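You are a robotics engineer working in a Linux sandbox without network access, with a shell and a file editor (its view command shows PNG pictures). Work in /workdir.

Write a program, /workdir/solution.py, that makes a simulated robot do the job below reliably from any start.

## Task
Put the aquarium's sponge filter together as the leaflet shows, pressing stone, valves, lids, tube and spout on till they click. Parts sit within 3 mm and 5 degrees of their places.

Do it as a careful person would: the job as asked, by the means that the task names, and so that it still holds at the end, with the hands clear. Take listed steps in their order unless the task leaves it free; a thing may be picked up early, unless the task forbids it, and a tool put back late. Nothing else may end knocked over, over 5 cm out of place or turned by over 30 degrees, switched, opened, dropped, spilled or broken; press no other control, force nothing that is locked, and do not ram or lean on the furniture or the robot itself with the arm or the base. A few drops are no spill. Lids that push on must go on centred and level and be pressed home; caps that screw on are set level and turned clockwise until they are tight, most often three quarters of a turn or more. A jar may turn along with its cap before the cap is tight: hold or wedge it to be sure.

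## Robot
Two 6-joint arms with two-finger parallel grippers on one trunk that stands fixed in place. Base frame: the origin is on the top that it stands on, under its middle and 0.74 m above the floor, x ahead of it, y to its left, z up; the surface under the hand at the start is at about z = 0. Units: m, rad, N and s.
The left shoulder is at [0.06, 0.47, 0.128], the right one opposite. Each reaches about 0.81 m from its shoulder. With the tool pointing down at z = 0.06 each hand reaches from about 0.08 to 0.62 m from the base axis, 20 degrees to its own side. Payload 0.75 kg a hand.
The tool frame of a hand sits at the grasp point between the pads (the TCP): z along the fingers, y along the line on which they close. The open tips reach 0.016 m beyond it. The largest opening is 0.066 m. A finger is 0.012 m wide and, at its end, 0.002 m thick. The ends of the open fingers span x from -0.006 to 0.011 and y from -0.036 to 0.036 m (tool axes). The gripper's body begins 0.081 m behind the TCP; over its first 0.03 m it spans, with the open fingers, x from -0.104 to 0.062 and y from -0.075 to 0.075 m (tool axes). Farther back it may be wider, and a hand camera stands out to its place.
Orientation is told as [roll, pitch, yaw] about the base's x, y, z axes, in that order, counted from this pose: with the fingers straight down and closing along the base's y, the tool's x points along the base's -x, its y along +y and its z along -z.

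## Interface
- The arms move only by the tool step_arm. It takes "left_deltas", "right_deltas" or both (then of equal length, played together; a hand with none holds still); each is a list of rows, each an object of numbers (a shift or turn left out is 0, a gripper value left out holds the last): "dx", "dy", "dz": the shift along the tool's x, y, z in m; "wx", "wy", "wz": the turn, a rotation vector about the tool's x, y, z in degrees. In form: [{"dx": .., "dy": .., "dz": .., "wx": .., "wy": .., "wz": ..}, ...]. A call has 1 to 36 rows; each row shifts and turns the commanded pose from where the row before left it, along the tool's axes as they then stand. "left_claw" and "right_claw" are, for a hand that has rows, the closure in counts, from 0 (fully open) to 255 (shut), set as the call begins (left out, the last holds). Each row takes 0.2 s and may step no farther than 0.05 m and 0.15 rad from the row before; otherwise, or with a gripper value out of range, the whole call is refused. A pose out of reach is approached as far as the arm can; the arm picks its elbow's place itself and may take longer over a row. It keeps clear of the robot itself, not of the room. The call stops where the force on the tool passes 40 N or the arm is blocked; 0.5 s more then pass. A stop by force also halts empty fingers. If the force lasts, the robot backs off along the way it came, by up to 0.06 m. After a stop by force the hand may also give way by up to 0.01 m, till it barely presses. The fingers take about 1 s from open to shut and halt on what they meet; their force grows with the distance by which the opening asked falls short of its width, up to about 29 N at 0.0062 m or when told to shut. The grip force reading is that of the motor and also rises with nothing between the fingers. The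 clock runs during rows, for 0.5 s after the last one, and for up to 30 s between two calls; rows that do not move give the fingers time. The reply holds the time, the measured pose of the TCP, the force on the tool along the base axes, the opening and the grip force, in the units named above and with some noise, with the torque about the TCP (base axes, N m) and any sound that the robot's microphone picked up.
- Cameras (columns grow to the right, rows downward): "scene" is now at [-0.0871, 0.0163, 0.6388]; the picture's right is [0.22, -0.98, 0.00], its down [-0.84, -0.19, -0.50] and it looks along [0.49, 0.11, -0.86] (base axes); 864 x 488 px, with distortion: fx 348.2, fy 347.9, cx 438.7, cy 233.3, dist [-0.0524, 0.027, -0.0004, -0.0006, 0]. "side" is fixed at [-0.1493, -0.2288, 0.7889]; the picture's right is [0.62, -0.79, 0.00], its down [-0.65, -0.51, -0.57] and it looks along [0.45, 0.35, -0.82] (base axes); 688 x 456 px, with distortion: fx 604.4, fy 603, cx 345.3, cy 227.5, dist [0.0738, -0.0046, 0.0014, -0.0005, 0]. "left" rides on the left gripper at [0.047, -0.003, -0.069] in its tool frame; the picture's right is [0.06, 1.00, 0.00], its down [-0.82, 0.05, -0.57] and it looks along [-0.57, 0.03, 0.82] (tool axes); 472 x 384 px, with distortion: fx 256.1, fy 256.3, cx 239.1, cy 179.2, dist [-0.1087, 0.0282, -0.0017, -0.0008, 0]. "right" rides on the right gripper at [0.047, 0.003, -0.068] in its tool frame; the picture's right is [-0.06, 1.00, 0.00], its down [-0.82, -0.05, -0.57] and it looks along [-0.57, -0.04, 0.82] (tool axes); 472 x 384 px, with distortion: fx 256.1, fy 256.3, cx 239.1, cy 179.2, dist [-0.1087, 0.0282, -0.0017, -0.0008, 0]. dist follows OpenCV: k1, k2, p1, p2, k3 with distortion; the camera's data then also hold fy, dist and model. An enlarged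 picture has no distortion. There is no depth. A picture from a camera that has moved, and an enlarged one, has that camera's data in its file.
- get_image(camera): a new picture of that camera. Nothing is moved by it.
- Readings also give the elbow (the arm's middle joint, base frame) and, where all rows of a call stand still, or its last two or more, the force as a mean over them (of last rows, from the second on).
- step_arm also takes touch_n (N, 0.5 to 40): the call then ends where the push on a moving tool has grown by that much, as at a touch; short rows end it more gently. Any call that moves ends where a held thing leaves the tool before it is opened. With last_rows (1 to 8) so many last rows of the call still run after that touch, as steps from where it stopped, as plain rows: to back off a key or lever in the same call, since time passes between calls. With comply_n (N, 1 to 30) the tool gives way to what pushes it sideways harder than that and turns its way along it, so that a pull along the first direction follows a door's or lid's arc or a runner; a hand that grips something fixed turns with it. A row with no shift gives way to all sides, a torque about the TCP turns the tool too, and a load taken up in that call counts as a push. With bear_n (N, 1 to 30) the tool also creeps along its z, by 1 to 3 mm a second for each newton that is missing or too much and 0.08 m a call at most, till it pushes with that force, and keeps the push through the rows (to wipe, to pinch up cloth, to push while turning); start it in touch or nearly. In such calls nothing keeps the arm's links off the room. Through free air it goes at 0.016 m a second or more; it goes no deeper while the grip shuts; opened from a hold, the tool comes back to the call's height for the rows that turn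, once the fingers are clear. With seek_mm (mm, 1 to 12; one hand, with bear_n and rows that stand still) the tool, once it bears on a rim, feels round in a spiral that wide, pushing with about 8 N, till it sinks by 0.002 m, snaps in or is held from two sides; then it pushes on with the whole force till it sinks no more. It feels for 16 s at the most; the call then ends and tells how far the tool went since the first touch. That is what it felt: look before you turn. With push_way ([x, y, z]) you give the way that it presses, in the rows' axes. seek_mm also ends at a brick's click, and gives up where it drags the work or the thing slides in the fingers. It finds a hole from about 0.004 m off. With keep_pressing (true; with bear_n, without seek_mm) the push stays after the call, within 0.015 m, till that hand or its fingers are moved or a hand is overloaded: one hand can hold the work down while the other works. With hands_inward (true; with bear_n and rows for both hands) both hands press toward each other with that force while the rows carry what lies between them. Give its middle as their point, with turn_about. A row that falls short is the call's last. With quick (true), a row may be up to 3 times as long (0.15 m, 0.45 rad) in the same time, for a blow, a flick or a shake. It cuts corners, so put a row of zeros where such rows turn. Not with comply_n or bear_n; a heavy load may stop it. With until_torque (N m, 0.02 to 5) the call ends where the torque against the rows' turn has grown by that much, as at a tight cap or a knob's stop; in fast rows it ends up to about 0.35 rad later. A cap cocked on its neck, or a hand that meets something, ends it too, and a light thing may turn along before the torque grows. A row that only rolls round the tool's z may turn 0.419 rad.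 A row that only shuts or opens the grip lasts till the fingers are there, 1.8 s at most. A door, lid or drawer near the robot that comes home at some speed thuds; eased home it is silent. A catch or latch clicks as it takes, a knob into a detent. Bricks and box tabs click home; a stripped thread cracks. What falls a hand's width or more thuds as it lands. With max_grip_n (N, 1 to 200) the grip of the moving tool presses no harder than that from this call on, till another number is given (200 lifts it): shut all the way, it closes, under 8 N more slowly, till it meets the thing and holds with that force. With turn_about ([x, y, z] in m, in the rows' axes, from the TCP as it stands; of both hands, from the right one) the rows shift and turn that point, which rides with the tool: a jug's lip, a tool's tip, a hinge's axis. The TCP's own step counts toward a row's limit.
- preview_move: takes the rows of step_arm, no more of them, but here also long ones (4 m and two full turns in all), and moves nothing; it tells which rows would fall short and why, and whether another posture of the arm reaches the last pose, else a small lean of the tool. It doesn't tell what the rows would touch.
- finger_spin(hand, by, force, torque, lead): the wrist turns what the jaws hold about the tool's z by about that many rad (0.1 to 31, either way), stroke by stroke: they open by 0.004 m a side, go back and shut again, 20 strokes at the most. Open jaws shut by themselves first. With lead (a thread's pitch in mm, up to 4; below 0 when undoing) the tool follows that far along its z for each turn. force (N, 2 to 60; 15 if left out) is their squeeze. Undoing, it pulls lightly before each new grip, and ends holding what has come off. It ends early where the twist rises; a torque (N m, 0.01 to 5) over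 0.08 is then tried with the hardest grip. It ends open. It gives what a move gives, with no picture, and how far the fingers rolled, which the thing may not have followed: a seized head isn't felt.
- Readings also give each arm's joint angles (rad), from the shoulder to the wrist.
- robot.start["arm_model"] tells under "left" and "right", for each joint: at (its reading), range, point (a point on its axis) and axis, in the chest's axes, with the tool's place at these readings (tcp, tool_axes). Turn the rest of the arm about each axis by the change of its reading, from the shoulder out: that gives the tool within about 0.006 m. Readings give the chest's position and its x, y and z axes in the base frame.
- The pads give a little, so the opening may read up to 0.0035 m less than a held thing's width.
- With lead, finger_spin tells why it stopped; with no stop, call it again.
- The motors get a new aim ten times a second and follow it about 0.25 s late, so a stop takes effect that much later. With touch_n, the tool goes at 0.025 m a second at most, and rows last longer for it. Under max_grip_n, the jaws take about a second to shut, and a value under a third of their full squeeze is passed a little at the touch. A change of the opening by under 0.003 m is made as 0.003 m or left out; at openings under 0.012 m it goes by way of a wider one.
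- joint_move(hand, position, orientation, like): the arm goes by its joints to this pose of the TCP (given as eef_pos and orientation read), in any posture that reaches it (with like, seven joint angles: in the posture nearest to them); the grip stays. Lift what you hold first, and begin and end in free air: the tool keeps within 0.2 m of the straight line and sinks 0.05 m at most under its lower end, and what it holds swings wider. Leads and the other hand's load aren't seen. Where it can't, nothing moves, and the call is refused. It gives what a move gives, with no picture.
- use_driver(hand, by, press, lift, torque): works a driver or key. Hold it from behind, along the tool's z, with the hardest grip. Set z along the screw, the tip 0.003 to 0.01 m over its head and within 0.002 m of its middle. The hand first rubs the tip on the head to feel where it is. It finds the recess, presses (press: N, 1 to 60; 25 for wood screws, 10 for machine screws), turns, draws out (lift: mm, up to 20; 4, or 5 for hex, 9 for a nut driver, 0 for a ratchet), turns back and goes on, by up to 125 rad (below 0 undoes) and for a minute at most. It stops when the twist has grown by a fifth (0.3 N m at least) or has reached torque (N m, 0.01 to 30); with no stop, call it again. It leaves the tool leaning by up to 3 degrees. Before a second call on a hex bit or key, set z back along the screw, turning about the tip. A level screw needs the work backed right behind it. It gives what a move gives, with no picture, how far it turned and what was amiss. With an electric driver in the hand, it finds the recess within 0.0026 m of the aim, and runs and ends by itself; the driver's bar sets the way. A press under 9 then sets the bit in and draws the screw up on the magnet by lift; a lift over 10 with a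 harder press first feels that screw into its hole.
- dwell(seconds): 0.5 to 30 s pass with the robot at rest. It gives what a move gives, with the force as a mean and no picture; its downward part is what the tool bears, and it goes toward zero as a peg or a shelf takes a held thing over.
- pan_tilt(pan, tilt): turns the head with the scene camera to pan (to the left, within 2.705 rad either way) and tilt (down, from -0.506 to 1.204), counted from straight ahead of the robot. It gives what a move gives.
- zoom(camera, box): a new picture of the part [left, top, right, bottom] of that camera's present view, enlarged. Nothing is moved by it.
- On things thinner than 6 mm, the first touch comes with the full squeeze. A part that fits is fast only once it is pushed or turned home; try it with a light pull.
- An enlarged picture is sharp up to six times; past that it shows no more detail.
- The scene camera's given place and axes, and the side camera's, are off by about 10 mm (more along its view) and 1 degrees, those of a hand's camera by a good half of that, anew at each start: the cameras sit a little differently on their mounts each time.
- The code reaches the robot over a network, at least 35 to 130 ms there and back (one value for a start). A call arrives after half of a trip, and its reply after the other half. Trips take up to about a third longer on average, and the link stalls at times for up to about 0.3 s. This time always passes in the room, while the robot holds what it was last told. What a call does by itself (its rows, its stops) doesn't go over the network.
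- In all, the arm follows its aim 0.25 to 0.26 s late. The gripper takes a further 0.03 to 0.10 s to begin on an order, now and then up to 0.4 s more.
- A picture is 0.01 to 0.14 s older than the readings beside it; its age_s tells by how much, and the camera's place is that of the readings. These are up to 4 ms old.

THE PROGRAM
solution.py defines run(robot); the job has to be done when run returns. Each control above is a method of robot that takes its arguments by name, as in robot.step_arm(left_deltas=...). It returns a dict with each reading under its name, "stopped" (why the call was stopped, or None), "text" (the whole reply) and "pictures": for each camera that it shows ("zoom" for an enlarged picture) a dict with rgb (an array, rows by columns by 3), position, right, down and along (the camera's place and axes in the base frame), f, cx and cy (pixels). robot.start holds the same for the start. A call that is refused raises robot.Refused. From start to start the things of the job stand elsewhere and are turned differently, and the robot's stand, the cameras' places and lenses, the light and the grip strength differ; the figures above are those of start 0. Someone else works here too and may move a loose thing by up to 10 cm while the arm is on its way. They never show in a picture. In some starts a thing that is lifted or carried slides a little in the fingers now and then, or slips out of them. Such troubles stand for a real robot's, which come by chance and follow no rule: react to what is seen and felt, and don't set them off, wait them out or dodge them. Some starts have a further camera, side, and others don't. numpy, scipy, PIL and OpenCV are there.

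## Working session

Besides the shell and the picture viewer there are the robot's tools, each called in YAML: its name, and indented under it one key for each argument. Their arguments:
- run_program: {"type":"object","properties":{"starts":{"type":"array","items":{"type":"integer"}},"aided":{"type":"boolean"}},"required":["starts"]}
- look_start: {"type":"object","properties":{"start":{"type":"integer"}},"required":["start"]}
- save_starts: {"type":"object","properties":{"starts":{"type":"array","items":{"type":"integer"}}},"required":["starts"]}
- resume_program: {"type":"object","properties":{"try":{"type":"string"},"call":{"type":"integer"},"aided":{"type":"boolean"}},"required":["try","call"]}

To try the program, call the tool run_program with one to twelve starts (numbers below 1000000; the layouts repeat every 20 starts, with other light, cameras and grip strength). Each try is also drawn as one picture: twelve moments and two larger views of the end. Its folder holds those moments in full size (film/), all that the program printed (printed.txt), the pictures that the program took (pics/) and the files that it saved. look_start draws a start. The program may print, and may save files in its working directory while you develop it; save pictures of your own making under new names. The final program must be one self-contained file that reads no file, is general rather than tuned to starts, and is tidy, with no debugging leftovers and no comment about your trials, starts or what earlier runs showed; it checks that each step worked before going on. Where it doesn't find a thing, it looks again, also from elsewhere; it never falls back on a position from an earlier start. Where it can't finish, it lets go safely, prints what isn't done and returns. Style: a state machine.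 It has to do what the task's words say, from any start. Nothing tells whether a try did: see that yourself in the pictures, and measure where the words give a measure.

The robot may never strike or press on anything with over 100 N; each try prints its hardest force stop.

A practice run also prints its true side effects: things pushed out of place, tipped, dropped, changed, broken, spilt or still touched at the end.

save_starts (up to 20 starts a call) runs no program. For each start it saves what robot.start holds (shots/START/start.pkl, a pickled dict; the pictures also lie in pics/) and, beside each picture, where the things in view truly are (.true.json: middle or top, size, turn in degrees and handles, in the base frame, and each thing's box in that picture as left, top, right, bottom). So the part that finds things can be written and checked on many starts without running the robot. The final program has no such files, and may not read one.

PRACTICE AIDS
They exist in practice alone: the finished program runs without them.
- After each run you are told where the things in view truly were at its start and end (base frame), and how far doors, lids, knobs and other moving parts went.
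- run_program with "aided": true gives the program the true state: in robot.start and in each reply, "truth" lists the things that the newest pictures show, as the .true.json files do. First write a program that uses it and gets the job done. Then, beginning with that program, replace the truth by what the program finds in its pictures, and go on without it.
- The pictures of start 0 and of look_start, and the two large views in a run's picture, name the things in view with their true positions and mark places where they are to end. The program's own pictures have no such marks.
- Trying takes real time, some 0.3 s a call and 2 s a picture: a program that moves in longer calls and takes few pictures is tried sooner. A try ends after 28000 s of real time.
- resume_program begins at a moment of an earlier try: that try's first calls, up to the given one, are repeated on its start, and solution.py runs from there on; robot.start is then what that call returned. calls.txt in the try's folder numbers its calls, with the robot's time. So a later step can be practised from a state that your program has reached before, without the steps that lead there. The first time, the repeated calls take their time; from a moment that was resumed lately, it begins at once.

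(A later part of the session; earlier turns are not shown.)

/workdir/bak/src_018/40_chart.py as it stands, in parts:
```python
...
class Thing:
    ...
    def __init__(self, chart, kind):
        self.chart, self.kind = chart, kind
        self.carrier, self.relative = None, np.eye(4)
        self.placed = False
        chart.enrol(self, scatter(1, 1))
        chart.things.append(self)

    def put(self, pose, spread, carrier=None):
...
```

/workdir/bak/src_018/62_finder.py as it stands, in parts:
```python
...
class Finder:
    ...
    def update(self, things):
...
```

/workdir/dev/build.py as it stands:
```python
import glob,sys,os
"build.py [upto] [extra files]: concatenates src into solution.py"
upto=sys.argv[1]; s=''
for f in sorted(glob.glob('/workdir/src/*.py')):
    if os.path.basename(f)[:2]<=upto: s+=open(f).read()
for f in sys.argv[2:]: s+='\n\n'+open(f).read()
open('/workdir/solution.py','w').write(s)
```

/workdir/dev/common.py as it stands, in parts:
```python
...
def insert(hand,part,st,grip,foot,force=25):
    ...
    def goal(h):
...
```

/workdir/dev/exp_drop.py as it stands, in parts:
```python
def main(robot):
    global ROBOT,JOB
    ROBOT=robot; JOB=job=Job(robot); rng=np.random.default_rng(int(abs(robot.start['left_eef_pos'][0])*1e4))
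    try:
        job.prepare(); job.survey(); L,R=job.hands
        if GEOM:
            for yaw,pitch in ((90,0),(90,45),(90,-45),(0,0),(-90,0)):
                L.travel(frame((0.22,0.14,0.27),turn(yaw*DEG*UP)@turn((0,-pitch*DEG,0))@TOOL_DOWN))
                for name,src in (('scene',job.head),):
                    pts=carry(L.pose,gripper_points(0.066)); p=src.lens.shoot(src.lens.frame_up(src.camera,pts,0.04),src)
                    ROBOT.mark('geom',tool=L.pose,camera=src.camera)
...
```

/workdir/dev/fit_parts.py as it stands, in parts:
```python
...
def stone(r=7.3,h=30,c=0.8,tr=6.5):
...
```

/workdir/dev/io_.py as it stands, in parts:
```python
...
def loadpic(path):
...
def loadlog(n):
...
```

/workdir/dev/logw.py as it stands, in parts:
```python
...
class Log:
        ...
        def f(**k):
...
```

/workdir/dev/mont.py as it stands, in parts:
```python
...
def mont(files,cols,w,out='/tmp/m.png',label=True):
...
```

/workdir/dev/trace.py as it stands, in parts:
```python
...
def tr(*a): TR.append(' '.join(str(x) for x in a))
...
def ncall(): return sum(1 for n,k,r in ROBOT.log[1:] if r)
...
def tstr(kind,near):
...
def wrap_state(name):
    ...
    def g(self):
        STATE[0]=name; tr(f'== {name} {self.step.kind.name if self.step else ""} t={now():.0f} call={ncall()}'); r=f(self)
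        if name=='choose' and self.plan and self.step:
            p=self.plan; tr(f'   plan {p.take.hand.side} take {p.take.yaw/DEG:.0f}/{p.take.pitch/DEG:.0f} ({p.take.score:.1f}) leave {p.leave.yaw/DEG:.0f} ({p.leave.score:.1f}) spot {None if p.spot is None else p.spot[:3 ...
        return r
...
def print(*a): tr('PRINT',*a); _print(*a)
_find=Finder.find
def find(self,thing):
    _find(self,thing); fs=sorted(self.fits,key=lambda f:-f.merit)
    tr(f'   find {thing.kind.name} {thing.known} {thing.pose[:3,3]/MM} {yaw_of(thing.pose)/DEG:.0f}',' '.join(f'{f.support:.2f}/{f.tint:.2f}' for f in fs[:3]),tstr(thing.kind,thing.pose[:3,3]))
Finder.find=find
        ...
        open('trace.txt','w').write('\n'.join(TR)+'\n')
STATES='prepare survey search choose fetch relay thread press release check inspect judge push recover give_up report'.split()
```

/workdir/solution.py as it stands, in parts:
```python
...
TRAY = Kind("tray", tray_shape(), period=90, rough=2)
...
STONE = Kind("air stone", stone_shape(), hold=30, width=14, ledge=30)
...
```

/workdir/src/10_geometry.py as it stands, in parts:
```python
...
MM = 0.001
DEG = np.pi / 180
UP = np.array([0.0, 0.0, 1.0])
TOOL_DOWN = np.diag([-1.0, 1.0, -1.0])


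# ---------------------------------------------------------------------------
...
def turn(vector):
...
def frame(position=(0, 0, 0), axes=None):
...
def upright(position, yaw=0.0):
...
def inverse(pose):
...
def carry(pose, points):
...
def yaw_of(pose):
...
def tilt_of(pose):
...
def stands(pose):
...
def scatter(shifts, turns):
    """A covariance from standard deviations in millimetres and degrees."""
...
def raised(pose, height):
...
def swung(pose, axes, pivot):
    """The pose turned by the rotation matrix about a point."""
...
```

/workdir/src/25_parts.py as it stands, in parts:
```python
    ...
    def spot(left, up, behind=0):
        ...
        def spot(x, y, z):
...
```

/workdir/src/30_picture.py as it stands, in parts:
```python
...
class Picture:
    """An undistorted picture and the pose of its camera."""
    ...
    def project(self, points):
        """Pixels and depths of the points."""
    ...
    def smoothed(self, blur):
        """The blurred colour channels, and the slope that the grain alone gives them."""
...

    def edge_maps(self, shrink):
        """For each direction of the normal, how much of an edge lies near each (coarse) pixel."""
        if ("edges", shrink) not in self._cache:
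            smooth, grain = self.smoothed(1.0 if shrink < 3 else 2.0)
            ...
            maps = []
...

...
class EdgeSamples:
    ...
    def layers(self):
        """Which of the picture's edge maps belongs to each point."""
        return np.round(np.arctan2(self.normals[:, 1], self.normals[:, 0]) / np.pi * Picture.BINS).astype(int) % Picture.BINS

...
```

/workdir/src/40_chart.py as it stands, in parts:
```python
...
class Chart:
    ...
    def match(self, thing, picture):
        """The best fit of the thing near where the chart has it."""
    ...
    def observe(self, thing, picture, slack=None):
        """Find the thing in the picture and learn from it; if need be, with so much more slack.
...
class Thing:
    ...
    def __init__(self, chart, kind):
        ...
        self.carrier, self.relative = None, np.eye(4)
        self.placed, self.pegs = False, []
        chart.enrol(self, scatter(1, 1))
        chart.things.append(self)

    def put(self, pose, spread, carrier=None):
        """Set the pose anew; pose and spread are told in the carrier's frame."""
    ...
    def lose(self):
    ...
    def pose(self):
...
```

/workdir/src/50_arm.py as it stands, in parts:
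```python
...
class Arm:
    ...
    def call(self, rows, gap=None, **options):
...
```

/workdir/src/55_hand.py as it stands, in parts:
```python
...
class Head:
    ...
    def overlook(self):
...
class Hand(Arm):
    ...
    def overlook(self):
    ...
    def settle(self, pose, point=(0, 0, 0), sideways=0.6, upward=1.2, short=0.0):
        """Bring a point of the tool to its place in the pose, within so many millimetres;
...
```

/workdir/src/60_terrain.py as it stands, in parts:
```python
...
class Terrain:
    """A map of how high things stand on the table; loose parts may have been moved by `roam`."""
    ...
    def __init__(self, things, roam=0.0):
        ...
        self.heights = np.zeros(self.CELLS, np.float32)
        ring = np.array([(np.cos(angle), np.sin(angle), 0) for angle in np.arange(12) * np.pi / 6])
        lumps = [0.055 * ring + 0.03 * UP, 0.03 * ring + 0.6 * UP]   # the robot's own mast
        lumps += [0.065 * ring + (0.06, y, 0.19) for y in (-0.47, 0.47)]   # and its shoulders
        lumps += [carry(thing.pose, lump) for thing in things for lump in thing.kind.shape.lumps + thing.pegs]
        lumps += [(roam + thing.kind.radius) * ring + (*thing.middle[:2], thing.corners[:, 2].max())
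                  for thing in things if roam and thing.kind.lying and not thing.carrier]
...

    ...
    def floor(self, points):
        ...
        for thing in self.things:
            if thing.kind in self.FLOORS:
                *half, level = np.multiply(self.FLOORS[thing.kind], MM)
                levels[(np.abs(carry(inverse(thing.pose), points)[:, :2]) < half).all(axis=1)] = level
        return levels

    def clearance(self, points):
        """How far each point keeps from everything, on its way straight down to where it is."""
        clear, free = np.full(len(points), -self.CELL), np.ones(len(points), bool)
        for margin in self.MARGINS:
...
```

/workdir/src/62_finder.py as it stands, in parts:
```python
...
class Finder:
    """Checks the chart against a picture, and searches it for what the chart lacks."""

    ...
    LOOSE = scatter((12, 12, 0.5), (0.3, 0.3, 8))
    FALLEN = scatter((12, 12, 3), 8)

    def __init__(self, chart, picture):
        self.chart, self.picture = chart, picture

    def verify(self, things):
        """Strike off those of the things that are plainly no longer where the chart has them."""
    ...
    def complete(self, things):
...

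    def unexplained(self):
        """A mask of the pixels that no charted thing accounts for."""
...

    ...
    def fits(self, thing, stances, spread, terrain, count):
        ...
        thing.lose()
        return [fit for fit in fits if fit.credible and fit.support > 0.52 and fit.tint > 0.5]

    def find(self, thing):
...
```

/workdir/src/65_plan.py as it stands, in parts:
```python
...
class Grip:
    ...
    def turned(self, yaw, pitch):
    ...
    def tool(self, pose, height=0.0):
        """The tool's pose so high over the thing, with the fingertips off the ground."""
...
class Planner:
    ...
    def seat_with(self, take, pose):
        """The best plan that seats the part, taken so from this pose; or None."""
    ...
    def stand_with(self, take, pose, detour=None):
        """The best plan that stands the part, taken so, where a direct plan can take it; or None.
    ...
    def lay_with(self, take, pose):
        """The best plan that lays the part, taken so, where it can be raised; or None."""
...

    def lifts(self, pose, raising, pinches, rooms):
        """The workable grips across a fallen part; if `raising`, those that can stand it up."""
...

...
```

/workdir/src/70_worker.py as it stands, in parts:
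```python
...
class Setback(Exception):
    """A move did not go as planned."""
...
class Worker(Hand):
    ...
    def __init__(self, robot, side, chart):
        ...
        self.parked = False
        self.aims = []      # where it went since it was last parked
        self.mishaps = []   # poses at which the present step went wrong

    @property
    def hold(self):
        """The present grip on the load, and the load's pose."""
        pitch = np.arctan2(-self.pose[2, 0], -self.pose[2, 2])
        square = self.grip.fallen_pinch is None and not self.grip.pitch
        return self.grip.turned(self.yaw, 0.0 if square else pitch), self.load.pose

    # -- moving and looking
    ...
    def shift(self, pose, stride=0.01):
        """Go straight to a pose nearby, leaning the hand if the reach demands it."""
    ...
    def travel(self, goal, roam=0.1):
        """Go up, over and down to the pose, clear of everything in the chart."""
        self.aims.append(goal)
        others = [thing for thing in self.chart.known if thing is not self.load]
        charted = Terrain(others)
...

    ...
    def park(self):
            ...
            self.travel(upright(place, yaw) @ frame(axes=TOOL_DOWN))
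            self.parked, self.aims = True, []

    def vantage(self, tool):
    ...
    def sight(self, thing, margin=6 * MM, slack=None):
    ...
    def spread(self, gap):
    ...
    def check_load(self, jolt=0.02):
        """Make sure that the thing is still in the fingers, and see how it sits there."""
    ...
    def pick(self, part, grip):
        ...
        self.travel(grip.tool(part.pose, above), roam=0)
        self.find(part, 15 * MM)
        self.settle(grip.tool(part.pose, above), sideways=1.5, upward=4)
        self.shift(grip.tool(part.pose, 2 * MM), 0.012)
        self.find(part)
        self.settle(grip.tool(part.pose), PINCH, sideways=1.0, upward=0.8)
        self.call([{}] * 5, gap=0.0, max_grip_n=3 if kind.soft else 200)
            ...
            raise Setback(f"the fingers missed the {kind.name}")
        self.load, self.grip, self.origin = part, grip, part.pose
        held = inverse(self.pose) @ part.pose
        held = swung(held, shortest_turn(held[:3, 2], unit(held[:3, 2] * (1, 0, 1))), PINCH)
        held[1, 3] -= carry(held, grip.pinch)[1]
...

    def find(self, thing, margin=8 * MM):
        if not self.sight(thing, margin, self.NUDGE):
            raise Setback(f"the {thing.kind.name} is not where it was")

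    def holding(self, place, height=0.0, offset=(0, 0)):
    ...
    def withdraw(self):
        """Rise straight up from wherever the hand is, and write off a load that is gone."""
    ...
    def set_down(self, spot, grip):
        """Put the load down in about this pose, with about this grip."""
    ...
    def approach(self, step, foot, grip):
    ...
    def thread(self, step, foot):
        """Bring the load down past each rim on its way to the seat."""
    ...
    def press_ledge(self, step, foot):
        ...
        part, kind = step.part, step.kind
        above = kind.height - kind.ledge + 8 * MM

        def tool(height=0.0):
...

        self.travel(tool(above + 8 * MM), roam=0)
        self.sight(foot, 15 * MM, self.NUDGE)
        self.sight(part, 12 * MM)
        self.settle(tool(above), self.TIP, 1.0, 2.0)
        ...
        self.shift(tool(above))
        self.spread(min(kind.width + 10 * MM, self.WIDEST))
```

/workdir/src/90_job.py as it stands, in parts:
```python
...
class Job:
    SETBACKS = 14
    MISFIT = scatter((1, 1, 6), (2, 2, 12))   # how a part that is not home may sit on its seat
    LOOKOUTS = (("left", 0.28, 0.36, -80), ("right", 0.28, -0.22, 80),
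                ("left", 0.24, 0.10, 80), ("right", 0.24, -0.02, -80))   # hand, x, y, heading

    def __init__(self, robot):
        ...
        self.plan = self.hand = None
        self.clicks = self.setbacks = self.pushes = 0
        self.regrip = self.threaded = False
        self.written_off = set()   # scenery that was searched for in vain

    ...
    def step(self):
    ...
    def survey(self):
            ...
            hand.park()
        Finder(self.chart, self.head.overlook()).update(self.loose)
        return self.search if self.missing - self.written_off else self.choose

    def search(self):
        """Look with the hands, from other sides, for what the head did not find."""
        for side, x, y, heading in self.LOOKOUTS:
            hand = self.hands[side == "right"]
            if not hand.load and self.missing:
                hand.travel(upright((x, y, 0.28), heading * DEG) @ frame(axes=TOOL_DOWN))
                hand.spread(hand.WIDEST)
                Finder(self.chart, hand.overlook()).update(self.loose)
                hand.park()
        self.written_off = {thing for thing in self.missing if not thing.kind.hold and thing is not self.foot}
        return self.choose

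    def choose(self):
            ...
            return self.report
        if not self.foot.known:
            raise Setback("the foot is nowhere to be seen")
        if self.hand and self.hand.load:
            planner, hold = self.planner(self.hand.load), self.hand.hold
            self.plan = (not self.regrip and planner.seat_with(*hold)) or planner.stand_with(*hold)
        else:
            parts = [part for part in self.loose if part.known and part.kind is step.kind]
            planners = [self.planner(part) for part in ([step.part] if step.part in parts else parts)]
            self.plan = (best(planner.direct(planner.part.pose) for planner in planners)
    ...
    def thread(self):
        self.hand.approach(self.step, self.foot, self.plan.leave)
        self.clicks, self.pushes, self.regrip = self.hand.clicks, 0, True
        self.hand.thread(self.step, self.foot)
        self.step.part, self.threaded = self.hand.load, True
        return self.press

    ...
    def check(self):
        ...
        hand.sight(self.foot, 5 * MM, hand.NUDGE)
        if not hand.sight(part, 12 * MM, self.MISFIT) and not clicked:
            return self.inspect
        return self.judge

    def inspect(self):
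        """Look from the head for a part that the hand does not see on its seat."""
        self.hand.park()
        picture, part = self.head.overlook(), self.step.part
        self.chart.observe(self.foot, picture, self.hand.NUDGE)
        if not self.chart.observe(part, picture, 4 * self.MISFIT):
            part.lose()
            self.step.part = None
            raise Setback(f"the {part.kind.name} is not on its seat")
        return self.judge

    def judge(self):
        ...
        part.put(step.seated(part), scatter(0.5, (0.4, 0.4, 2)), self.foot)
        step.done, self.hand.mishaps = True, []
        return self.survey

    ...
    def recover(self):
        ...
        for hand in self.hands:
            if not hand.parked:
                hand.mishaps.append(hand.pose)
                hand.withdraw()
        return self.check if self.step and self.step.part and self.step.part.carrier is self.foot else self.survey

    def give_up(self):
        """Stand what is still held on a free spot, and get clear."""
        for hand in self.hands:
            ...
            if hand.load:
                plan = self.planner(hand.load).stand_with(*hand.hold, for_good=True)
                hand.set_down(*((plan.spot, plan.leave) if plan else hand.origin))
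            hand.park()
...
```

```bash
cd /workdir; cat dev/sub.py; cat dev/fallen.py; cat dev/obsview.py; ls runs; grep -h PRINT runs/019_start5*/trace.txt
```

```text
def sub(p,a,b):
    p='/workdir/'+p; s=open(p).read(); assert s.count(a)==1,(p,a,s.count(a)); open(p,'w').write(s.replace(a,b))
"fallen.py RUN: the finder on the head's pictures after each drop"
from obsview import *
import time
class FakeHead(Head):
    def __init__(s,chart,given): s.chart=chart; s.drift=Drift(chart,scatter(2,0.2)); s.given=given
def scene(tiles,k):
    chart=Chart(); p=Picture(stitch([loadpic(z['file']) for z in tiles])); p.pose=k['camera']; p.source=FakeHead(chart,p.pose)
    for n,P in k['others']: Thing(chart,KINDS[n]).put(P,scatter(1,1))
    return chart,p
if __name__=='__main__':
  zs=[]; ims=[]; run=sys.argv[1]
  for n,k,r in loadlog(run):
    if n=='zoom': zs.append(r['pictures']['zoom'])
    if n=='drop':
        chart,p=scene(zs[-9:],k); kind=KINDS[k['kind']]; th=Thing(chart,kind); F=Finder(chart,p); got=[]; f0=F.fits
        F.fits=lambda *a:(got.append(f0(*a)),got[-1])[1]
        t0=time.time(); F.find(th)
        foot=[t for t in chart.things if t.kind is FOOT][0]; tf=[t for t in k['truth'] if NAMES.get(t['name']) is FOOT][0]
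        D=true_pose(tf)@inverse(foot.pose); c=carry(D,th.middle)
        t=min((t for t in k['truth'] if NAMES.get(t['name']) is kind),key=lambda t:np.linalg.norm(t['centre']-c))
        print(f"{kind.name:14s} {th.known} err {(c-t['centre'])/MM} tilt {tilt_of(th.pose)/DEG:.0f}/{t['tilt']} {time.time()-t0:.0f}s",' | '.join(' '.join(f"{f.support:.2f}/{f.tint:.2f}@{np.linalg.norm(carry(f.pose,kind.middle)-th.middle)/MM:.0f}" for f in sorted(g,key=lambda f:-f.merit)[:5]) for g in got),flush=True)
        p.pose=p.source.camera; im=draw(p,[(kind.shape,th.pose)]); u=p.project(th.middle)[0].astype(int); h=130
        ims.append(cv2.copyMakeBorder(im,h,h,h,h,0)[u[1]:u[1]+2*h,u[0]:u[0]+2*h])
  cv2.imwrite(f'/tmp/f{run}.png',np.hstack(ims))
from shapefit import *
globals().update(lib('69')); exec(open('/workdir/dev/aid.py').read())
from mont import mont
KINDS={k.name:k for k in NAMES.values()}; KINDS.update({'rinsing tray':TRAY,'small parts tray':TRAY})
def observations(run):
    L=loadlog(run); out=[]
    for n,k,r in L:
        if n=='zoom': z=r['pictures']['zoom']; truth=r.get('truth')
        if n=='obs': out.append(dict(k,file=z['file'],truth=truth))
    return out
def pic_of(o):
    p=Picture(loadpic(o['file'])); p.pose=o['camera']; return p
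def fingers_of(o): return [(finger_shape(o['gap']),o['camera']@inverse(o['mount']),0.8*MM)] if o.get('mount') is not None else []
if __name__=='__main__':
    O=observations(sys.argv[1])
    if len(sys.argv)==2: print(' '.join(f"{i}:{o['kind'][:3]}{o['kind'].split()[-1][:1]}" for i,o in enumerate(O)))
    else:
        ims=[]
        for i in map(int,sys.argv[4:]):
            o=O[i]; p=pic_of(o); im=draw(p,[(KINDS[o['kind']].shape,o['pose'])],fingers_of(o)); cv2.putText(im,str(i),(5,25),0,0.8,(0,255,255),2); ims.append(im)
        mont(ims,int(sys.argv[2]),int(sys.argv[3]))
002_start0
003_start0
004_start0
005_start0
005_start3
005_start8
006_start0
006_start3
007_start0
008_start20
008_start21
008_start22
008_start23
008_start24
008_start25
008_start26
008_start27
008_start28
008_start29
009_start0
010_start0
011_start0
011_start3
012_start0
013_start0
013_start41
014_start0
014_start41
015_start0
015_start41
015_start42
015_start43
016_start44
016_start45
016_start46
016_start47
017_start44
017_start46
017_start47
017_start48
018_start47
018_start48
018_start49
018_start50
019_start51
019_start52
PRINT air stone from [0.25 0.32 0.1 ] -> ([0.217, 0.309, 0.011], 90)
PRINT air valve from [0.24 0.36 0.17] -> ([0.234, 0.376, 0.011], 90)
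PRINT check valve from [0.25 0.18 0.1 ] -> ([0.236, 0.182, 0.019], 0)
PRINT check valve the left arm finds no free way
PRINT ceramic block from [0.29 0.24 0.1 ] -> ([0.272, 0.191, 0.018], 180)
PRINT ceramic block the left arm finds no free way
PRINT black sponge from [0.33 0.28 0.09] -> ([0.316, 0.333, 0.03], 90)
PRINT strainer lid from [0.31 0.41 0.08] -> ([0.309, 0.421, 0.052], 0)
PRINT lift tube from [ 0.25 -0.01  0.1 ] -> ([0.266, -0.071, 0.017], 90)
PRINT blue sponge from [0.3  0.04 0.19] -> ([0.352, 0.041, 0.026], 90)
PRINT air stone from [0.19 0.27 0.1 ] -> ([0.187, 0.278, 0.019], 0)
PRINT air stone the left arm finds no free way
PRINT air valve from [0.18 0.15 0.09] -> ([0.182, 0.178, 0.008], 90)
PRINT check valve from [0.19 0.18 0.1 ] -> ([0.209, 0.223, 0.011], 90)
PRINT check valve the left arm finds no free way
PRINT ceramic block from [0.3  0.07 0.18] -> ([0.289, 0.082, 0.018], 0)
PRINT ceramic block the left arm finds no free way
PRINT black sponge from [0.23 0.15 0.19] -> ([0.377, 0.107, 0.027], 90)
PRINT strainer lid from [0.21 0.18 0.1 ] -> ([0.237, 0.117, 0.024], 96)
PRINT strainer lid the left arm finds no free way
PRINT lift tube from [ 0.19 -0.06  0.19] -> ([0.172, -0.124, 0.041], 69)
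PRINT blue sponge from [ 0.32 -0.14  0.17] -> ([0.312, -0.138, 0.037], 0)
```

```bash
cd /workdir/dev; cat > /tmp/st.py <<'E'
from obsview import *
ims=[]
for run in ('19_51','19_52'):
    for n,k,r in loadlog(run):
        if n=='zoom': z=r['pictures']['zoom']
        if n=='near' and k['kind']=='air stone': ims.append(cv2.cvtColor(loadpic(z['file'])['rgb'],cv2.COLOR_RGB2BGR))
mont(ims,4,400)
E
PYTHONPATH=. python3 /tmp/st.py
```

```text
Traceback (most recent call last):
  File "/tmp/st.py", line 1, in <module>
    from obsview import *
  File "/workdir/dev/obsview.py", line 1, in <module>
    from shapefit import *
  File "/workdir/dev/shapefit.py", line 1, in <module>
    from io_ import *
  File "/workdir/dev/io_.py", line 1, in <module>
    import json,cv2,numpy as np,glob,pickle,os,sys
ModuleNotFoundError: No module named 'cv2'
```

View /tmp/m.png

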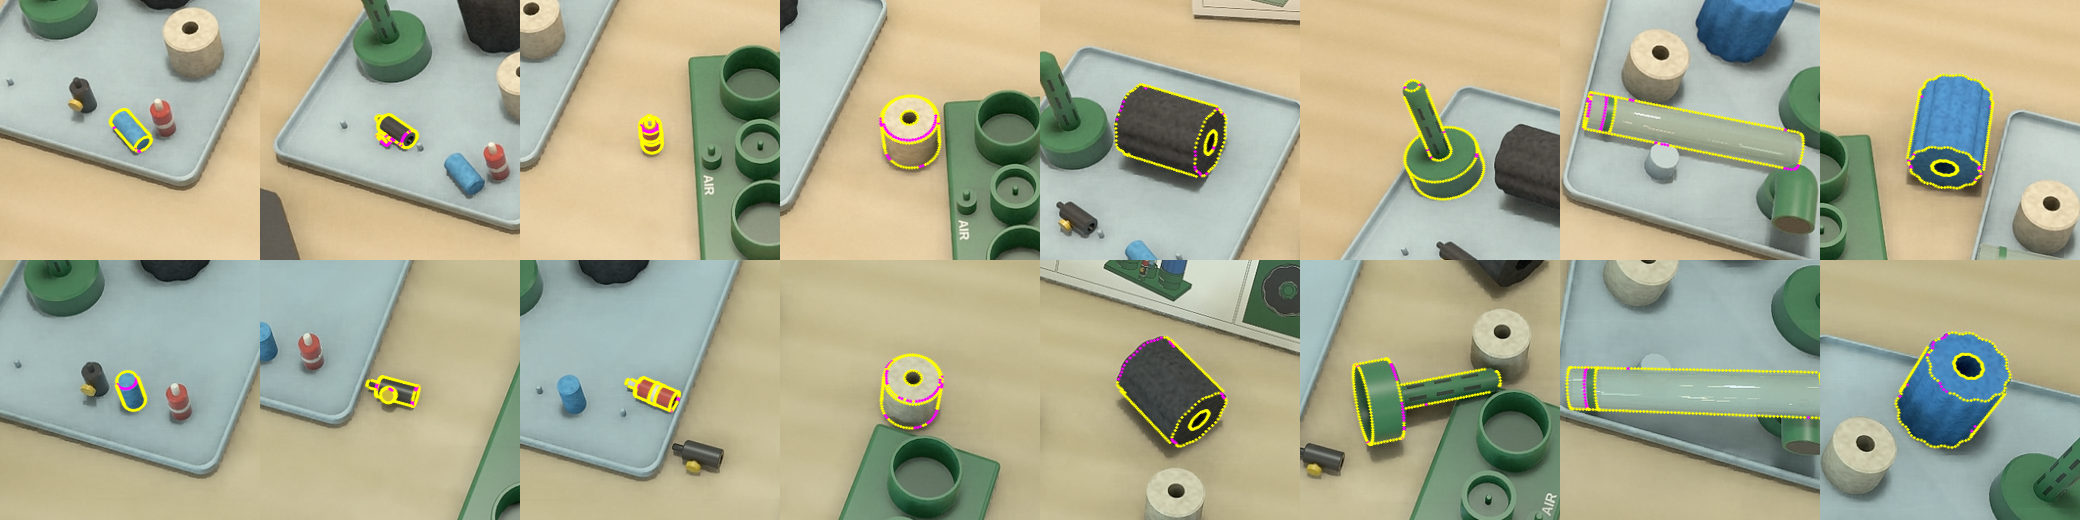

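```bash
cd /workdir/dev; python3 - < /tmp/st.py
```

```text
(no output)
```

View /tmp/m.png

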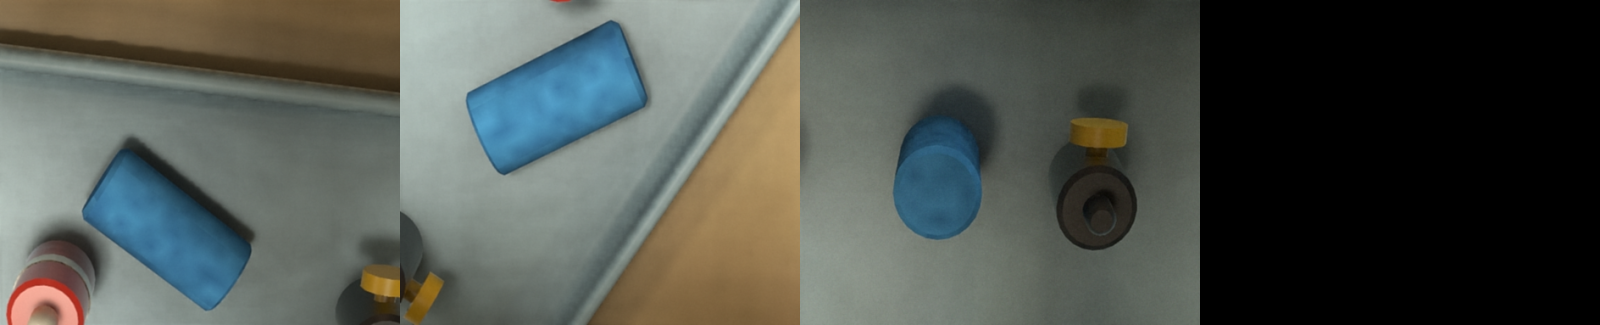

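```bash
cd /workdir; cat > /tmp/e.py <<'E'
import sys; sys.path.insert(0,'/workdir/dev'); from sub import sub
# picture: hollow check
sub('src/30_picture.py','''    def edge_maps(self, shrink):''','''    def shades(self, points):
        """How bright the points appear."""
        columns, rows = np.clip(self.project(points)[0].round(), 0, self.size - 1).astype(int).T
        return self.smoothed(2.0)[0][rows, columns, 0]

    def edge_maps(self, shrink):''')
sub('src/30_picture.py','''        return np.round(np.arctan2(self.normals[:, 1], self.normals[:, 0]) / np.pi * Picture.BINS).astype(int) % Picture.BINS''',
'''        headings = np.arctan2(self.normals[:, 1], self.normals[:, 0])
        return np.round(headings / np.pi * Picture.BINS).astype(int) % Picture.BINS''')
sub('src/10_geometry.py','''TOOL_DOWN = np.diag([-1.0, 1.0, -1.0])
''','''TOOL_DOWN = np.diag([-1.0, 1.0, -1.0])
RING = np.array([(np.cos(angle), np.sin(angle), 0.0) for angle in np.arange(12) * np.pi / 6])
''')
sub('src/60_terrain.py','''        ring = np.array([(np.cos(angle), np.sin(angle), 0) for angle in np.arange(12) * np.pi / 6])
        lumps = [0.055 * ring + 0.03 * UP, 0.03 * ring + 0.6 * UP]   # the robot's own mast
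        lumps += [0.065 * ring +''','''        lumps = [0.055 * RING + 0.03 * UP, 0.03 * RING + 0.6 * UP]   # the robot's own mast
        lumps += [0.065 * RING +''')
sub('src/60_terrain.py','''thing.kind.radius) * ring +''','''thing.kind.radius) * RING +''')
sub('src/60_terrain.py','''            if thing.kind in self.FLOORS:
                *half, level = np.multiply(self.FLOORS[thing.kind], MM)
                levels[(np.abs(carry(inverse(thing.pose), points)[:, :2]) < half).all(axis=1)] = level
        return levels
''','''            if thing.kind in self.FLOORS:
                levels[self.bears(thing, points)] = self.FLOORS[thing.kind][2] * MM
        return levels

    def bears(self, thing, points):
        """Whether the points are over the floor of a tray or the foot."""
        return (np.abs(carry(inverse(thing.pose), points)[..., :2]) / MM < self.FLOORS[thing.kind][:2]).all(axis=-1)
''')
sub('src/60_terrain.py','''    def bears(self, thing, points):''','''    @classmethod
    def bears(cls, thing, points):''')
sub('src/60_terrain.py','''/ MM < self.FLOORS[thing.kind][:2])''','''/ MM < cls.FLOORS[thing.kind][:2])''')
# chart
sub('src/40_chart.py','''        self.placed, self.pegs = False, []
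''','''        self.placed = False
        self.pegs = []     # of a tray: the pegs from which parts were taken
        self.doubts = []   # places where a hand looked for it in vain
''')
sub('src/62_finder.py','''        return [fit for fit in fits if fit.credible and fit.support > 0.52 and fit.tint > 0.5]
''','''        return [fit for fit in fits if fit.credible and fit.tint > 0.5 and fit.support > 0.52 + 0.07 * sum(
            np.linalg.norm(carry(fit.pose, kind.middle) - place) < 15 * MM for place in thing.doubts)]
''')
# worker
sub('src/70_worker.py','''        self.aims = []      # where it went since it was last parked
        self.mishaps = []   # poses at which the present step went wrong
''','''        self.aim = None     # the pose that it last set out for
        self.mishaps = []   # such poses at which the present step went wrong
''')
sub('src/70_worker.py','''        """The present grip on the load, and the load's pose."""
        pitch = np.arctan2(-self.pose[2, 0], -self.pose[2, 2])
        square = self.grip.fallen_pinch is None and not self.grip.pitch
        return self.grip.turned(self.yaw, 0.0 if square else pitch), self.load.pose
''','''        """The grip that took the load, and how the load would be turned with the hand back in it."""
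        return self.grip, frame(axes=self.grip.axes) @ self.load.relative
''')
sub('src/70_worker.py','''        self.aims.append(goal)
''','''        self.aim = goal
''')
sub('src/70_worker.py','''            self.parked, self.aims = True, []
''','''            self.parked, self.aim = True, None
''')
sub('src/70_worker.py','''        self.find(part, 15 * MM)
        self.settle(grip.tool(part.pose, above), sideways=1.5, upward=4)
''','''        self.find(part, 15 * MM)
        if kind is STONE and stands(part.pose):
            self.check_top(part)
        self.settle(grip.tool(part.pose, above), sideways=1.5, upward=4)
''')
sub('src/70_worker.py','''        self.load, self.grip, self.origin = part, grip, part.pose
''','''        self.load, self.grip, self.origin = part, grip, part.pose
        self.note_peg(part)
''')
sub('src/70_worker.py','''        if not self.sight(thing, margin, self.NUDGE):
            raise Setback(f"the {thing.kind.name} is not where it was")
''','''        if not self.sight(thing, margin, self.NUDGE if stands(thing.pose) else Finder.FALLEN):
            thing.doubts.append(thing.middle)
            thing.lose()
            raise Setback(f"the {thing.kind.name} is not where it was")

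    def check_top(self, stone):
        """The stone looks the same either way up, but for the hole in its underside."""
        top = carry(stone.pose, STONE.height * UP)
        if self.picture.shades([top])[0] < 0.7 * np.median(self.picture.shades(top + 4.5 * MM * RING)):
            stone.put(swung(stone.pose, turn((np.pi, 0, 0)), stone.middle), self.NUDGE)
            raise Setback("the air stone stands on its head")

    def note_peg(self, part):
        """Chart the peg that is bared when a standing part is taken off a tray."""
        for tray in self.chart.known:
            if tray.kind is TRAY and part.kind.peg and stands(part.pose) and Terrain.bears(tray, part.middle):
                tray.pegs.append(carry(inverse(tray.pose) @ part.pose, part.kind.peg * RING + 10 * MM * UP))
''')
sub('src/70_worker.py','''        self.travel(tool(above + 8 * MM), roam=0)
        self.sight(foot''','''        self.travel(tool(above + 8 * MM), roam=0)
        self.spread(wide)
        self.sight(foot''')
sub('src/70_worker.py','''        above = kind.height - kind.ledge + 8 * MM
''','''        above, wide = kind.height - kind.ledge + 8 * MM, min(kind.width + 10 * MM, self.WIDEST)
''')
sub('src/70_worker.py','''        self.spread(min(kind.width + 10 * MM, self.WIDEST))''','''        self.spread(wide)''')
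sub('src/65_plan.py','''    def lifts(self, pose, raising''','''    def rest_with(self, take, pose):
        """The best plan that puts the part, taken so, down in any way; or None."""
        return self.stand_with(take, pose, 6) or self.lay_with(take, pose)

    def lifts(self, pose, raising''')
# job
J='src/90_job.py'
sub(J,'''    SETBACKS = 14
''','''    SETBACKS, SEARCHES = 16, 5
''')
sub(J,'''self.clicks = self.setbacks = self.pushes = 0''','''self.clicks = self.setbacks = self.searches = self.pushes = 0''')
sub(J,'''   # scenery that was searched for in vain''','''   # what the last search did not find''')
sub(J,'''        Finder(self.chart, self.head.overlook()).update(self.loose)
        return self.search if self.missing - self.written_off else self.choose
''','''        finder = Finder(self.chart, self.head.overlook())
        finder.verify(self.loose)
        if self.step and self.step.part in self.missing and finder.on_seat(self.step, self.foot):
            return self.judge
        finder.complete(self.loose)
        return self.search if self.missing - self.written_off else self.choose
''')
sub(J,'''        for side, x, y, heading in self.LOOKOUTS:
            hand = self.hands[side == "right"]
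            if not hand.load and self.missing:
                hand.travel(upright((x, y, 0.28), heading * DEG) @ frame(axes=TOOL_DOWN))
                hand.spread(hand.WIDEST)
                Finder(self.chart, hand.overlook()).update(self.loose)
                hand.park()
        self.written_off = {thing for thing in self.missing if not thing.kind.hold and thing is not self.foot}
        return self.choose
''','''        self.written_off = self.missing
        self.searches += 1
        for side, x, y, heading in self.LOOKOUTS:
            hand = self.hands[side == "right"]
            if not hand.load and self.missing:
                hand.travel(upright((x, y, 0.28), (heading + 40 * (self.searches % 3 - 1)) * DEG) @ frame(axes=TOOL_DOWN))
                hand.spread(hand.WIDEST)
                Finder(self.chart, hand.overlook()).complete(self.loose)
                hand.park()
        self.written_off = self.missing
        return self.choose
''')
sub(J,'''        if not self.foot.known:
            raise Setback("the foot is nowhere to be seen")
        if self.hand and self.hand.load:
            planner, hold = self.planner(self.hand.load), self.hand.hold
            self.plan = (not self.regrip and planner.seat_with(*hold)) or planner.stand_with(*hold)
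        else:
            parts = [part for part in self.loose if part.known and part.kind is step.kind]
''','''        parts = [part for part in self.chart.known if part.kind is step.kind and part.carrier is not self.foot]
        if not (parts and self.foot.known):
            self.written_off = set()
            return self.survey if self.searches < self.SEARCHES else self.give_up
        if self.hand and self.hand.load:
            planner, hold = self.planner(self.hand.load), self.hand.hold
            self.plan = (not self.regrip and planner.seat_with(*hold)) or planner.rest_with(*hold)
        else:
''')
sub(J,'''        self.hand.approach(self.step, self.foot, self.plan.leave)
        self.clicks, self.pushes, self.regrip = self.hand.clicks, 0, True
        self.hand.thread(self.step, self.foot)
        self.step.part, self.threaded = self.hand.load, True
''','''        self.step.part, self.clicks, self.pushes = self.hand.load, self.hand.clicks, 0
        self.hand.approach(self.step, self.foot, self.plan.leave)
        self.regrip = True
        self.hand.thread(self.step, self.foot)
        self.threaded = True
''')
sub(J,'''            return self.inspect
        return self.judge

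    def inspect(self):
        """Look from the head for a part that the hand does not see on its seat."""
        self.hand.park()
        picture, part = self.head.overlook(), self.step.part
        self.chart.observe(self.foot, picture, self.hand.NUDGE)
        if not self.chart.observe(part, picture, 4 * self.MISFIT):
            part.lose()
            self.step.part = None
            raise Setback(f"the {part.kind.name} is not on its seat")
        return self.judge
''','''            part.lose()
            raise Setback(f"the {part.kind.name} is not seen on its seat")
        return self.judge
''')
sub(J,'''    MISFIT = scatter((1, 1, 6), (2, 2, 12))   # how a part that is not home may sit on its seat
''','')
sub(J,'''12 * MM, self.MISFIT)''','''12 * MM, Finder.MISFIT)''')
sub('src/62_finder.py','''    FALLEN = scatter((12, 12, 3), 8)
''','''    FALLEN = scatter((12, 12, 3), 8)
    MISFIT = scatter((1, 1, 6), (2, 2, 12))   # how a part that is not home may sit on its seat
''')
sub('src/62_finder.py','''    def unexplained(self):''','''    def on_seat(self, step, foot):
        """Whether the step's lost part turns out to sit on its seat."""
        step.part.put(raised(step.seat, step.travel / 2), 2 * self.MISFIT, foot)
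        if not foot.known or self.chart.match(step.part, self.picture).support < 0.6:
            step.part.lose()
        return step.part.known and self.chart.observe(step.part, self.picture) > 0

    def unexplained(self):''')
sub(J,'''            if not hand.parked:
                hand.mishaps.append(hand.pose)
                hand.withdraw()
''','''            if hand.aim is not None:
                hand.mishaps.append(hand.aim)
                hand.aim = None
            if not hand.parked:
                hand.withdraw()
''')
sub(J,'''        """Stand what is still held on a free spot, and get clear."""''','''        """Put what is still held down on a free spot, and get clear."""''')
sub(J,'''.stand_with(*hand.hold, for_good=True)
                hand.set_down(*((plan.spot, plan.leave) if plan else hand.origin))''','''.rest_with(*hand.hold)
                hand.set_down(*((plan.spot, plan.leave) if plan else (hand.origin, hand.grip)))''')
# trace
sub('dev/trace.py','''    _find(self,thing); fs=sorted(self.fits,key=lambda f:-f.merit)
''','''    got=[]; f0=Finder.fits; self.fits=lambda *a:(got.append(f0(self,*a)),got[-1])[1]
    t0=time.process_time(); _find(self,thing); fs=sorted(sum(got,[]),key=lambda f:-f.merit)
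''')
sub('dev/trace.py','''{yaw_of(thing.pose)/DEG:.0f}',''','''{yaw_of(thing.pose)/DEG:.0f} tilt {tilt_of(thing.pose)/DEG:.0f} {time.process_time()-t0:.0f}s',''')
sub('dev/trace.py',' check inspect judge',' check judge')
sub('dev/trace.py','''leave {p.leave.yaw/DEG:.0f} (''','''leave {p.leave.yaw/DEG:.0f}/{p.leave.pitch/DEG:.0f} (''')
sub('dev/trace.py','''{None if p.spot is None else p.spot[:3,3]/MM}')''','''{None if p.spot is None else (p.spot[:3,3]/MM,round(tilt_of(p.spot)/DEG))} {time.process_time()-t0:.0f}s')''')
sub('dev/trace.py','''call={ncall()}'); r=f(self)''','''call={ncall()}'); t0=time.process_time(); r=f(self)''')
E
python3 /tmp/e.py && python3 dev/build.py 99 && python3 -c "import solution" && awk 'length>120{print FILENAME": "FNR}' src/*
```

```text
src/90_job.py: 78
```

```bash
cd /workdir; sed -n 1,140p src/90_job.py; grep -n "check_top\|note_peg\|on_seat\|doubts" src/*
```

```text
# ---------------------------------------------------------------------------
# The job, as a state machine: each state returns the next
# ---------------------------------------------------------------------------

class Job:
    SETBACKS, SEARCHES = 16, 5
    LOOKOUTS = (("left", 0.28, 0.36, -80), ("right", 0.28, -0.22, 80),
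                ("left", 0.24, 0.10, 80), ("right", 0.24, -0.02, -80))   # hand, x, y, heading

    def __init__(self, robot):
        self.chart, self.refusal = Chart(), robot.Refused
        self.head = Head(robot, self.chart)
        self.hands = [Worker(robot, side, self.chart) for side in ("left", "right")]
        self.steps = leaflet()
        self.foot = Thing(self.chart, FOOT)
        for kind in [LEAFLET, TRAY, TRAY] + sorted((step.kind for step in self.steps), key=lambda kind: -kind.radius):
            Thing(self.chart, kind)
        self.plan = self.hand = None
        self.clicks = self.setbacks = self.searches = self.pushes = 0
        self.regrip = self.threaded = False
        self.written_off = set()   # what the last search did not find

    @property
    def step(self):
        return next((step for step in self.steps if not step.done), None)

    @property
    def loose(self):
        return [thing for thing in self.chart.things if not thing.carrier]

    @property
    def missing(self):
        return {thing for thing in self.loose if not thing.known}

    def planner(self, part):
        return Planner(self.hands, self.chart.known, part, self.step, self.step.place(self.foot))

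    def run(self):
        state = self.prepare
        while state:
            try:
                state = state()
            except (Setback, self.refusal) as setback:
                print("Setback:", setback)
                self.setbacks += 1
                spare = self.SETBACKS - self.setbacks
                state = self.recover if spare > 0 else self.give_up if spare > -3 else self.report

    def prepare(self):
        """Clear the head's view, and learn how the cameras sit on the hands."""
        for hand in self.hands:
            calibrated = hand.calibrate()
            hand.park()
            if not calibrated:
                hand.calibrate()
        return self.survey

    def survey(self):
        """Chart the table from the head."""
        for hand in self.hands:
            hand.park()
        finder = Finder(self.chart, self.head.overlook())
        finder.verify(self.loose)
        if self.step and self.step.part in self.missing and finder.on_seat(self.step, self.foot):
            return self.judge
        finder.complete(self.loose)
        return self.search if self.missing - self.written_off else self.choose

    def search(self):
        """Look with the hands, from other sides, for what the head did not find."""
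        self.written_off = self.missing
        self.searches += 1
        for side, x, y, heading in self.LOOKOUTS:
            hand = self.hands[side == "right"]
            if not hand.load and self.missing:
                hand.travel(upright((x, y, 0.28), (heading + 40 * (self.searches % 3 - 1)) * DEG) @ frame(axes=TOOL_DOWN))
                hand.spread(hand.WIDEST)
                Finder(self.chart, hand.overlook()).complete(self.loose)
                hand.park()
        self.written_off = self.missing
        return self.choose

    def choose(self):
        """Plan the next step."""
        step = self.step
        if step is None:
            return self.report
        parts = [part for part in self.chart.known if part.kind is step.kind and part.carrier is not self.foot]
        if not (parts and self.foot.known):
            self.written_off = set()
            return self.survey if self.searches < self.SEARCHES else self.give_up
        if self.hand and self.hand.load:
            planner, hold = self.planner(self.hand.load), self.hand.hold
            self.plan = (not self.regrip and planner.seat_with(*hold)) or planner.rest_with(*hold)
        else:
            planners = [self.planner(part) for part in ([step.part] if step.part in parts else parts)]
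            self.plan = (best(planner.direct(planner.part.pose) for planner in planners)
                         or best(planner.relay() for planner in planners))
        if not self.plan:
            raise Setback(f"no way is seen to bring the {step.kind.name}")
        self.hand = self.plan.take.hand
        return self.fetch

    def fetch(self):
        self.threaded = False
        for hand in self.hands:
            if hand is not self.hand:
                hand.park()
        if not self.hand.load:
            self.hand.pick(self.plan.part, self.plan.take)
            self.regrip = False
        return self.thread if self.plan.spot is None else self.relay

    def relay(self):
        self.hand.set_down(self.plan.spot, self.plan.leave)
        return self.survey

    def thread(self):
        self.step.part, self.clicks, self.pushes = self.hand.load, self.hand.clicks, 0
        self.hand.approach(self.step, self.foot, self.plan.leave)
        self.regrip = True
        self.hand.thread(self.step, self.foot)
        self.threaded = True
        return self.press

    def press(self):
        if self.hand.clicks == self.clicks:
            self.hand.press_load(self.step, self.foot)
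        return self.release

    def release(self):
        self.hand.let_go(self.foot)
        return self.check

    def check(self):
        """See whether the part is home: by its click, or else by where it sits."""
        step, hand, part = self.step, self.hand, self.step.part
        clicked = hand.clicks > self.clicks
src/40_chart.py:128:        self.doubts = []   # places where a hand looked for it in vain
src/62_finder.py:30:    def on_seat(self, step, foot):
src/62_finder.py:100:            np.linalg.norm(carry(fit.pose, kind.middle) - place) < 15 * MM for place in thing.doubts)]
src/70_worker.py:136:            self.check_top(part)
src/70_worker.py:145:        self.note_peg(part)
src/70_worker.py:155:            thing.doubts.append(thing.middle)
src/70_worker.py:159:    def check_top(self, stone):
src/70_worker.py:166:    def note_peg(self, part):
src/90_job.py:66:        if self.step and self.step.part in self.missing and finder.on_seat(self.step, self.foot):
```

```bash
cd /workdir; cat > /tmp/e.py <<'E'
import sys; sys.path.insert(0,'/workdir/dev'); from sub import sub
J='src/90_job.py'
sub(J,'''                hand.travel(upright((x, y, 0.28), (heading + 40 * (self.searches % 3 - 1)) * DEG) @ frame(axes=TOOL_DOWN))
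''','''                yaw = (heading + 40 * (self.searches % 3 - 1)) * DEG
                hand.travel(upright((x, y, 0.28), yaw) @ frame(axes=TOOL_DOWN))
''')
sub(J,'''    SETBACKS, SEARCHES = 16, 5
''','''    SETBACKS, SEARCHES = 12, 4   # how many of each a step may take
''')
sub(J,'''        step.done, self.hand.mishaps = True, []
''','''        step.done, self.setbacks, self.searches = True, 0, 0
        for hand in self.hands:
            hand.mishaps = []
''')
E
python3 /tmp/e.py
cat > dev/drops.py <<'E'
DROPPED=set(); DICE=[]; P_DROP=0.75
_pick2=Worker.pick
def pick(self,part,grip):
    _pick2(self,part,grip)
    if not DICE: DICE.append(np.random.default_rng(int(abs(ROBOT.start['left_eef_pos'][0])*1e4+abs(ROBOT.start['right_eef_pos'][1])*1e5)))
    rng=DICE[0]
    if part in DROPPED: return
    DROPPED.add(part)
    if rng.random()>P_DROP: return
    a=self.pose; share=rng.choice([0,0,0.3,0.6]); z=rng.choice([0.04,0.12]); goal=raised(a,z); goal[:2,3]+=share*(JOB.foot.middle-a[:3,3])[:2]
    if share: self.travel(raised(goal,0.03),roam=0)
    else: self.shift(goal)
    self.call([{'dz':-0.012,'dx':0.008*share,'wy':3.0}]*4,gap=0.066); self.call([{}]*6); self.call([{}]*6,gap=0.0)
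    ROBOT.get_image(camera='scene'); tr('PRINT dropped',part.kind.name,tstr(part.kind,a[:3,3]))
    self.check_load()
Worker.pick=pick
Job.SETBACKS,Job.SEARCHES=7,2
def report(self):
    st=self.step
    if not st or any(h.load for h in self.hands): return
    print('SKIPPED',st.kind.name); st.done=True; self.setbacks=self.searches=0
    for s in self.steps:
        if s.host is st: s.done=True
    return self.survey
Job.report=report
E
python3 dev/build.py 99 dev/logw.py dev/aid.py dev/trace.py dev/drops.py && python3 -c "import solution" && awk 'length>120{print FILENAME": "FNR}' src/*; cat dev/plan0.py | head -30
```

```text
from io_ import *
import time
globals().update(lib('69')); exec(open('/workdir/dev/aid.py').read())
class R: pass
for s in map(int,sys.argv[1:]) if sys.argv[1:] else range(20):
    r=R(); r.start=pickle.load(open(f'/workdir/shots/{s}/start.pkl','rb'))
    d={}
    for f in glob.glob(f'/workdir/shots/{s}/pics/*.true.json'):
        for x in json.load(open(f))['things']: d[(x['name'],tuple(x['centre']))]=x
    chart=Chart(); H=[Hand(r,h,chart) for h in('left','right')]
    things=things_from_truth(chart,list(d.values())); foot=[t for t in things if t.kind is FOOT][0]
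    out=[]; t0=time.time()
    for st in leaflet():
        c=[t for t in things if t.kind is st.kind and t.carrier is None]
        part=max(c,key=lambda t:t.pose[1,3]); k=st.kind
        P=Planner(H,things,part,st,foot.pose@st.seat); p=P.direct(part.pose); txt=k.name[:3]+':'
        if p is None:
            p=P.relay()
            if p is None: txt+='NONE'
            else: txt+=f'({p.spot[0,3]*1000:.0f},{p.spot[1,3]*1000:.0f},p{p.take.pitch/DEG:.0f},{-p.score:.0f})'; p=P.direct(p.spot)
        if p: txt+=p.take.hand.side[0]+f'{-p.score:.0f}'
        if k in (CERAMIC,TUBE,SPOUT,BLUE_SPONGE) or '(' in txt or 'NONE' in txt: out.append(txt)
        part.put(st.seat,scatter(1,1),foot)
    print(s,' '.join(out),f'{time.time()-t0:.0f}s')
```

```bash
cd /workdir/dev; timeout 570 python3 plan0.py 2>&1 | cut -c1-170
```

```text
Traceback (most recent call last):
  File "/workdir/dev/plan0.py", line 16, in <module>
    P=Planner(H,things,part,st,foot.pose@st.seat); p=P.direct(part.pose); txt=k.name[:3]+':'
  File "/workdir/src/65_plan.py", line 95, in __init__
    self.seatings = {hand: self.grips(hand, seat, room=10, rise=step.depth + 12 * MM) for hand in hands}
                           ~~~~~~~~~~^^^^^^^^^^^^^^^^^^^^^^^^^^^^^^^^^^^^^^^^^^^^^^^^
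  File "/workdir/src/65_plan.py", line 102, in grips
    return ranked(grip for grip in grips if grip.rate(pose, self.terrain, rise))
  File "/workdir/src/65_plan.py", line 73, in ranked
    return sorted(filter(None, options), key=lambda option: -option.score)
  File "/workdir/src/65_plan.py", line 102, in <genexpr>
    return ranked(grip for grip in grips if grip.rate(pose, self.terrain, rise))
                                            ~~~~~~~~~^^^^^^^^^^^^^^^^^^^^^^^^^^
  File "/workdir/src/65_plan.py", line 58, in rate
    for mishap in hand.mishaps)
                  ^^^^^^^^^^^^
AttributeError: 'Hand' object has no attribute 'mishaps'
```

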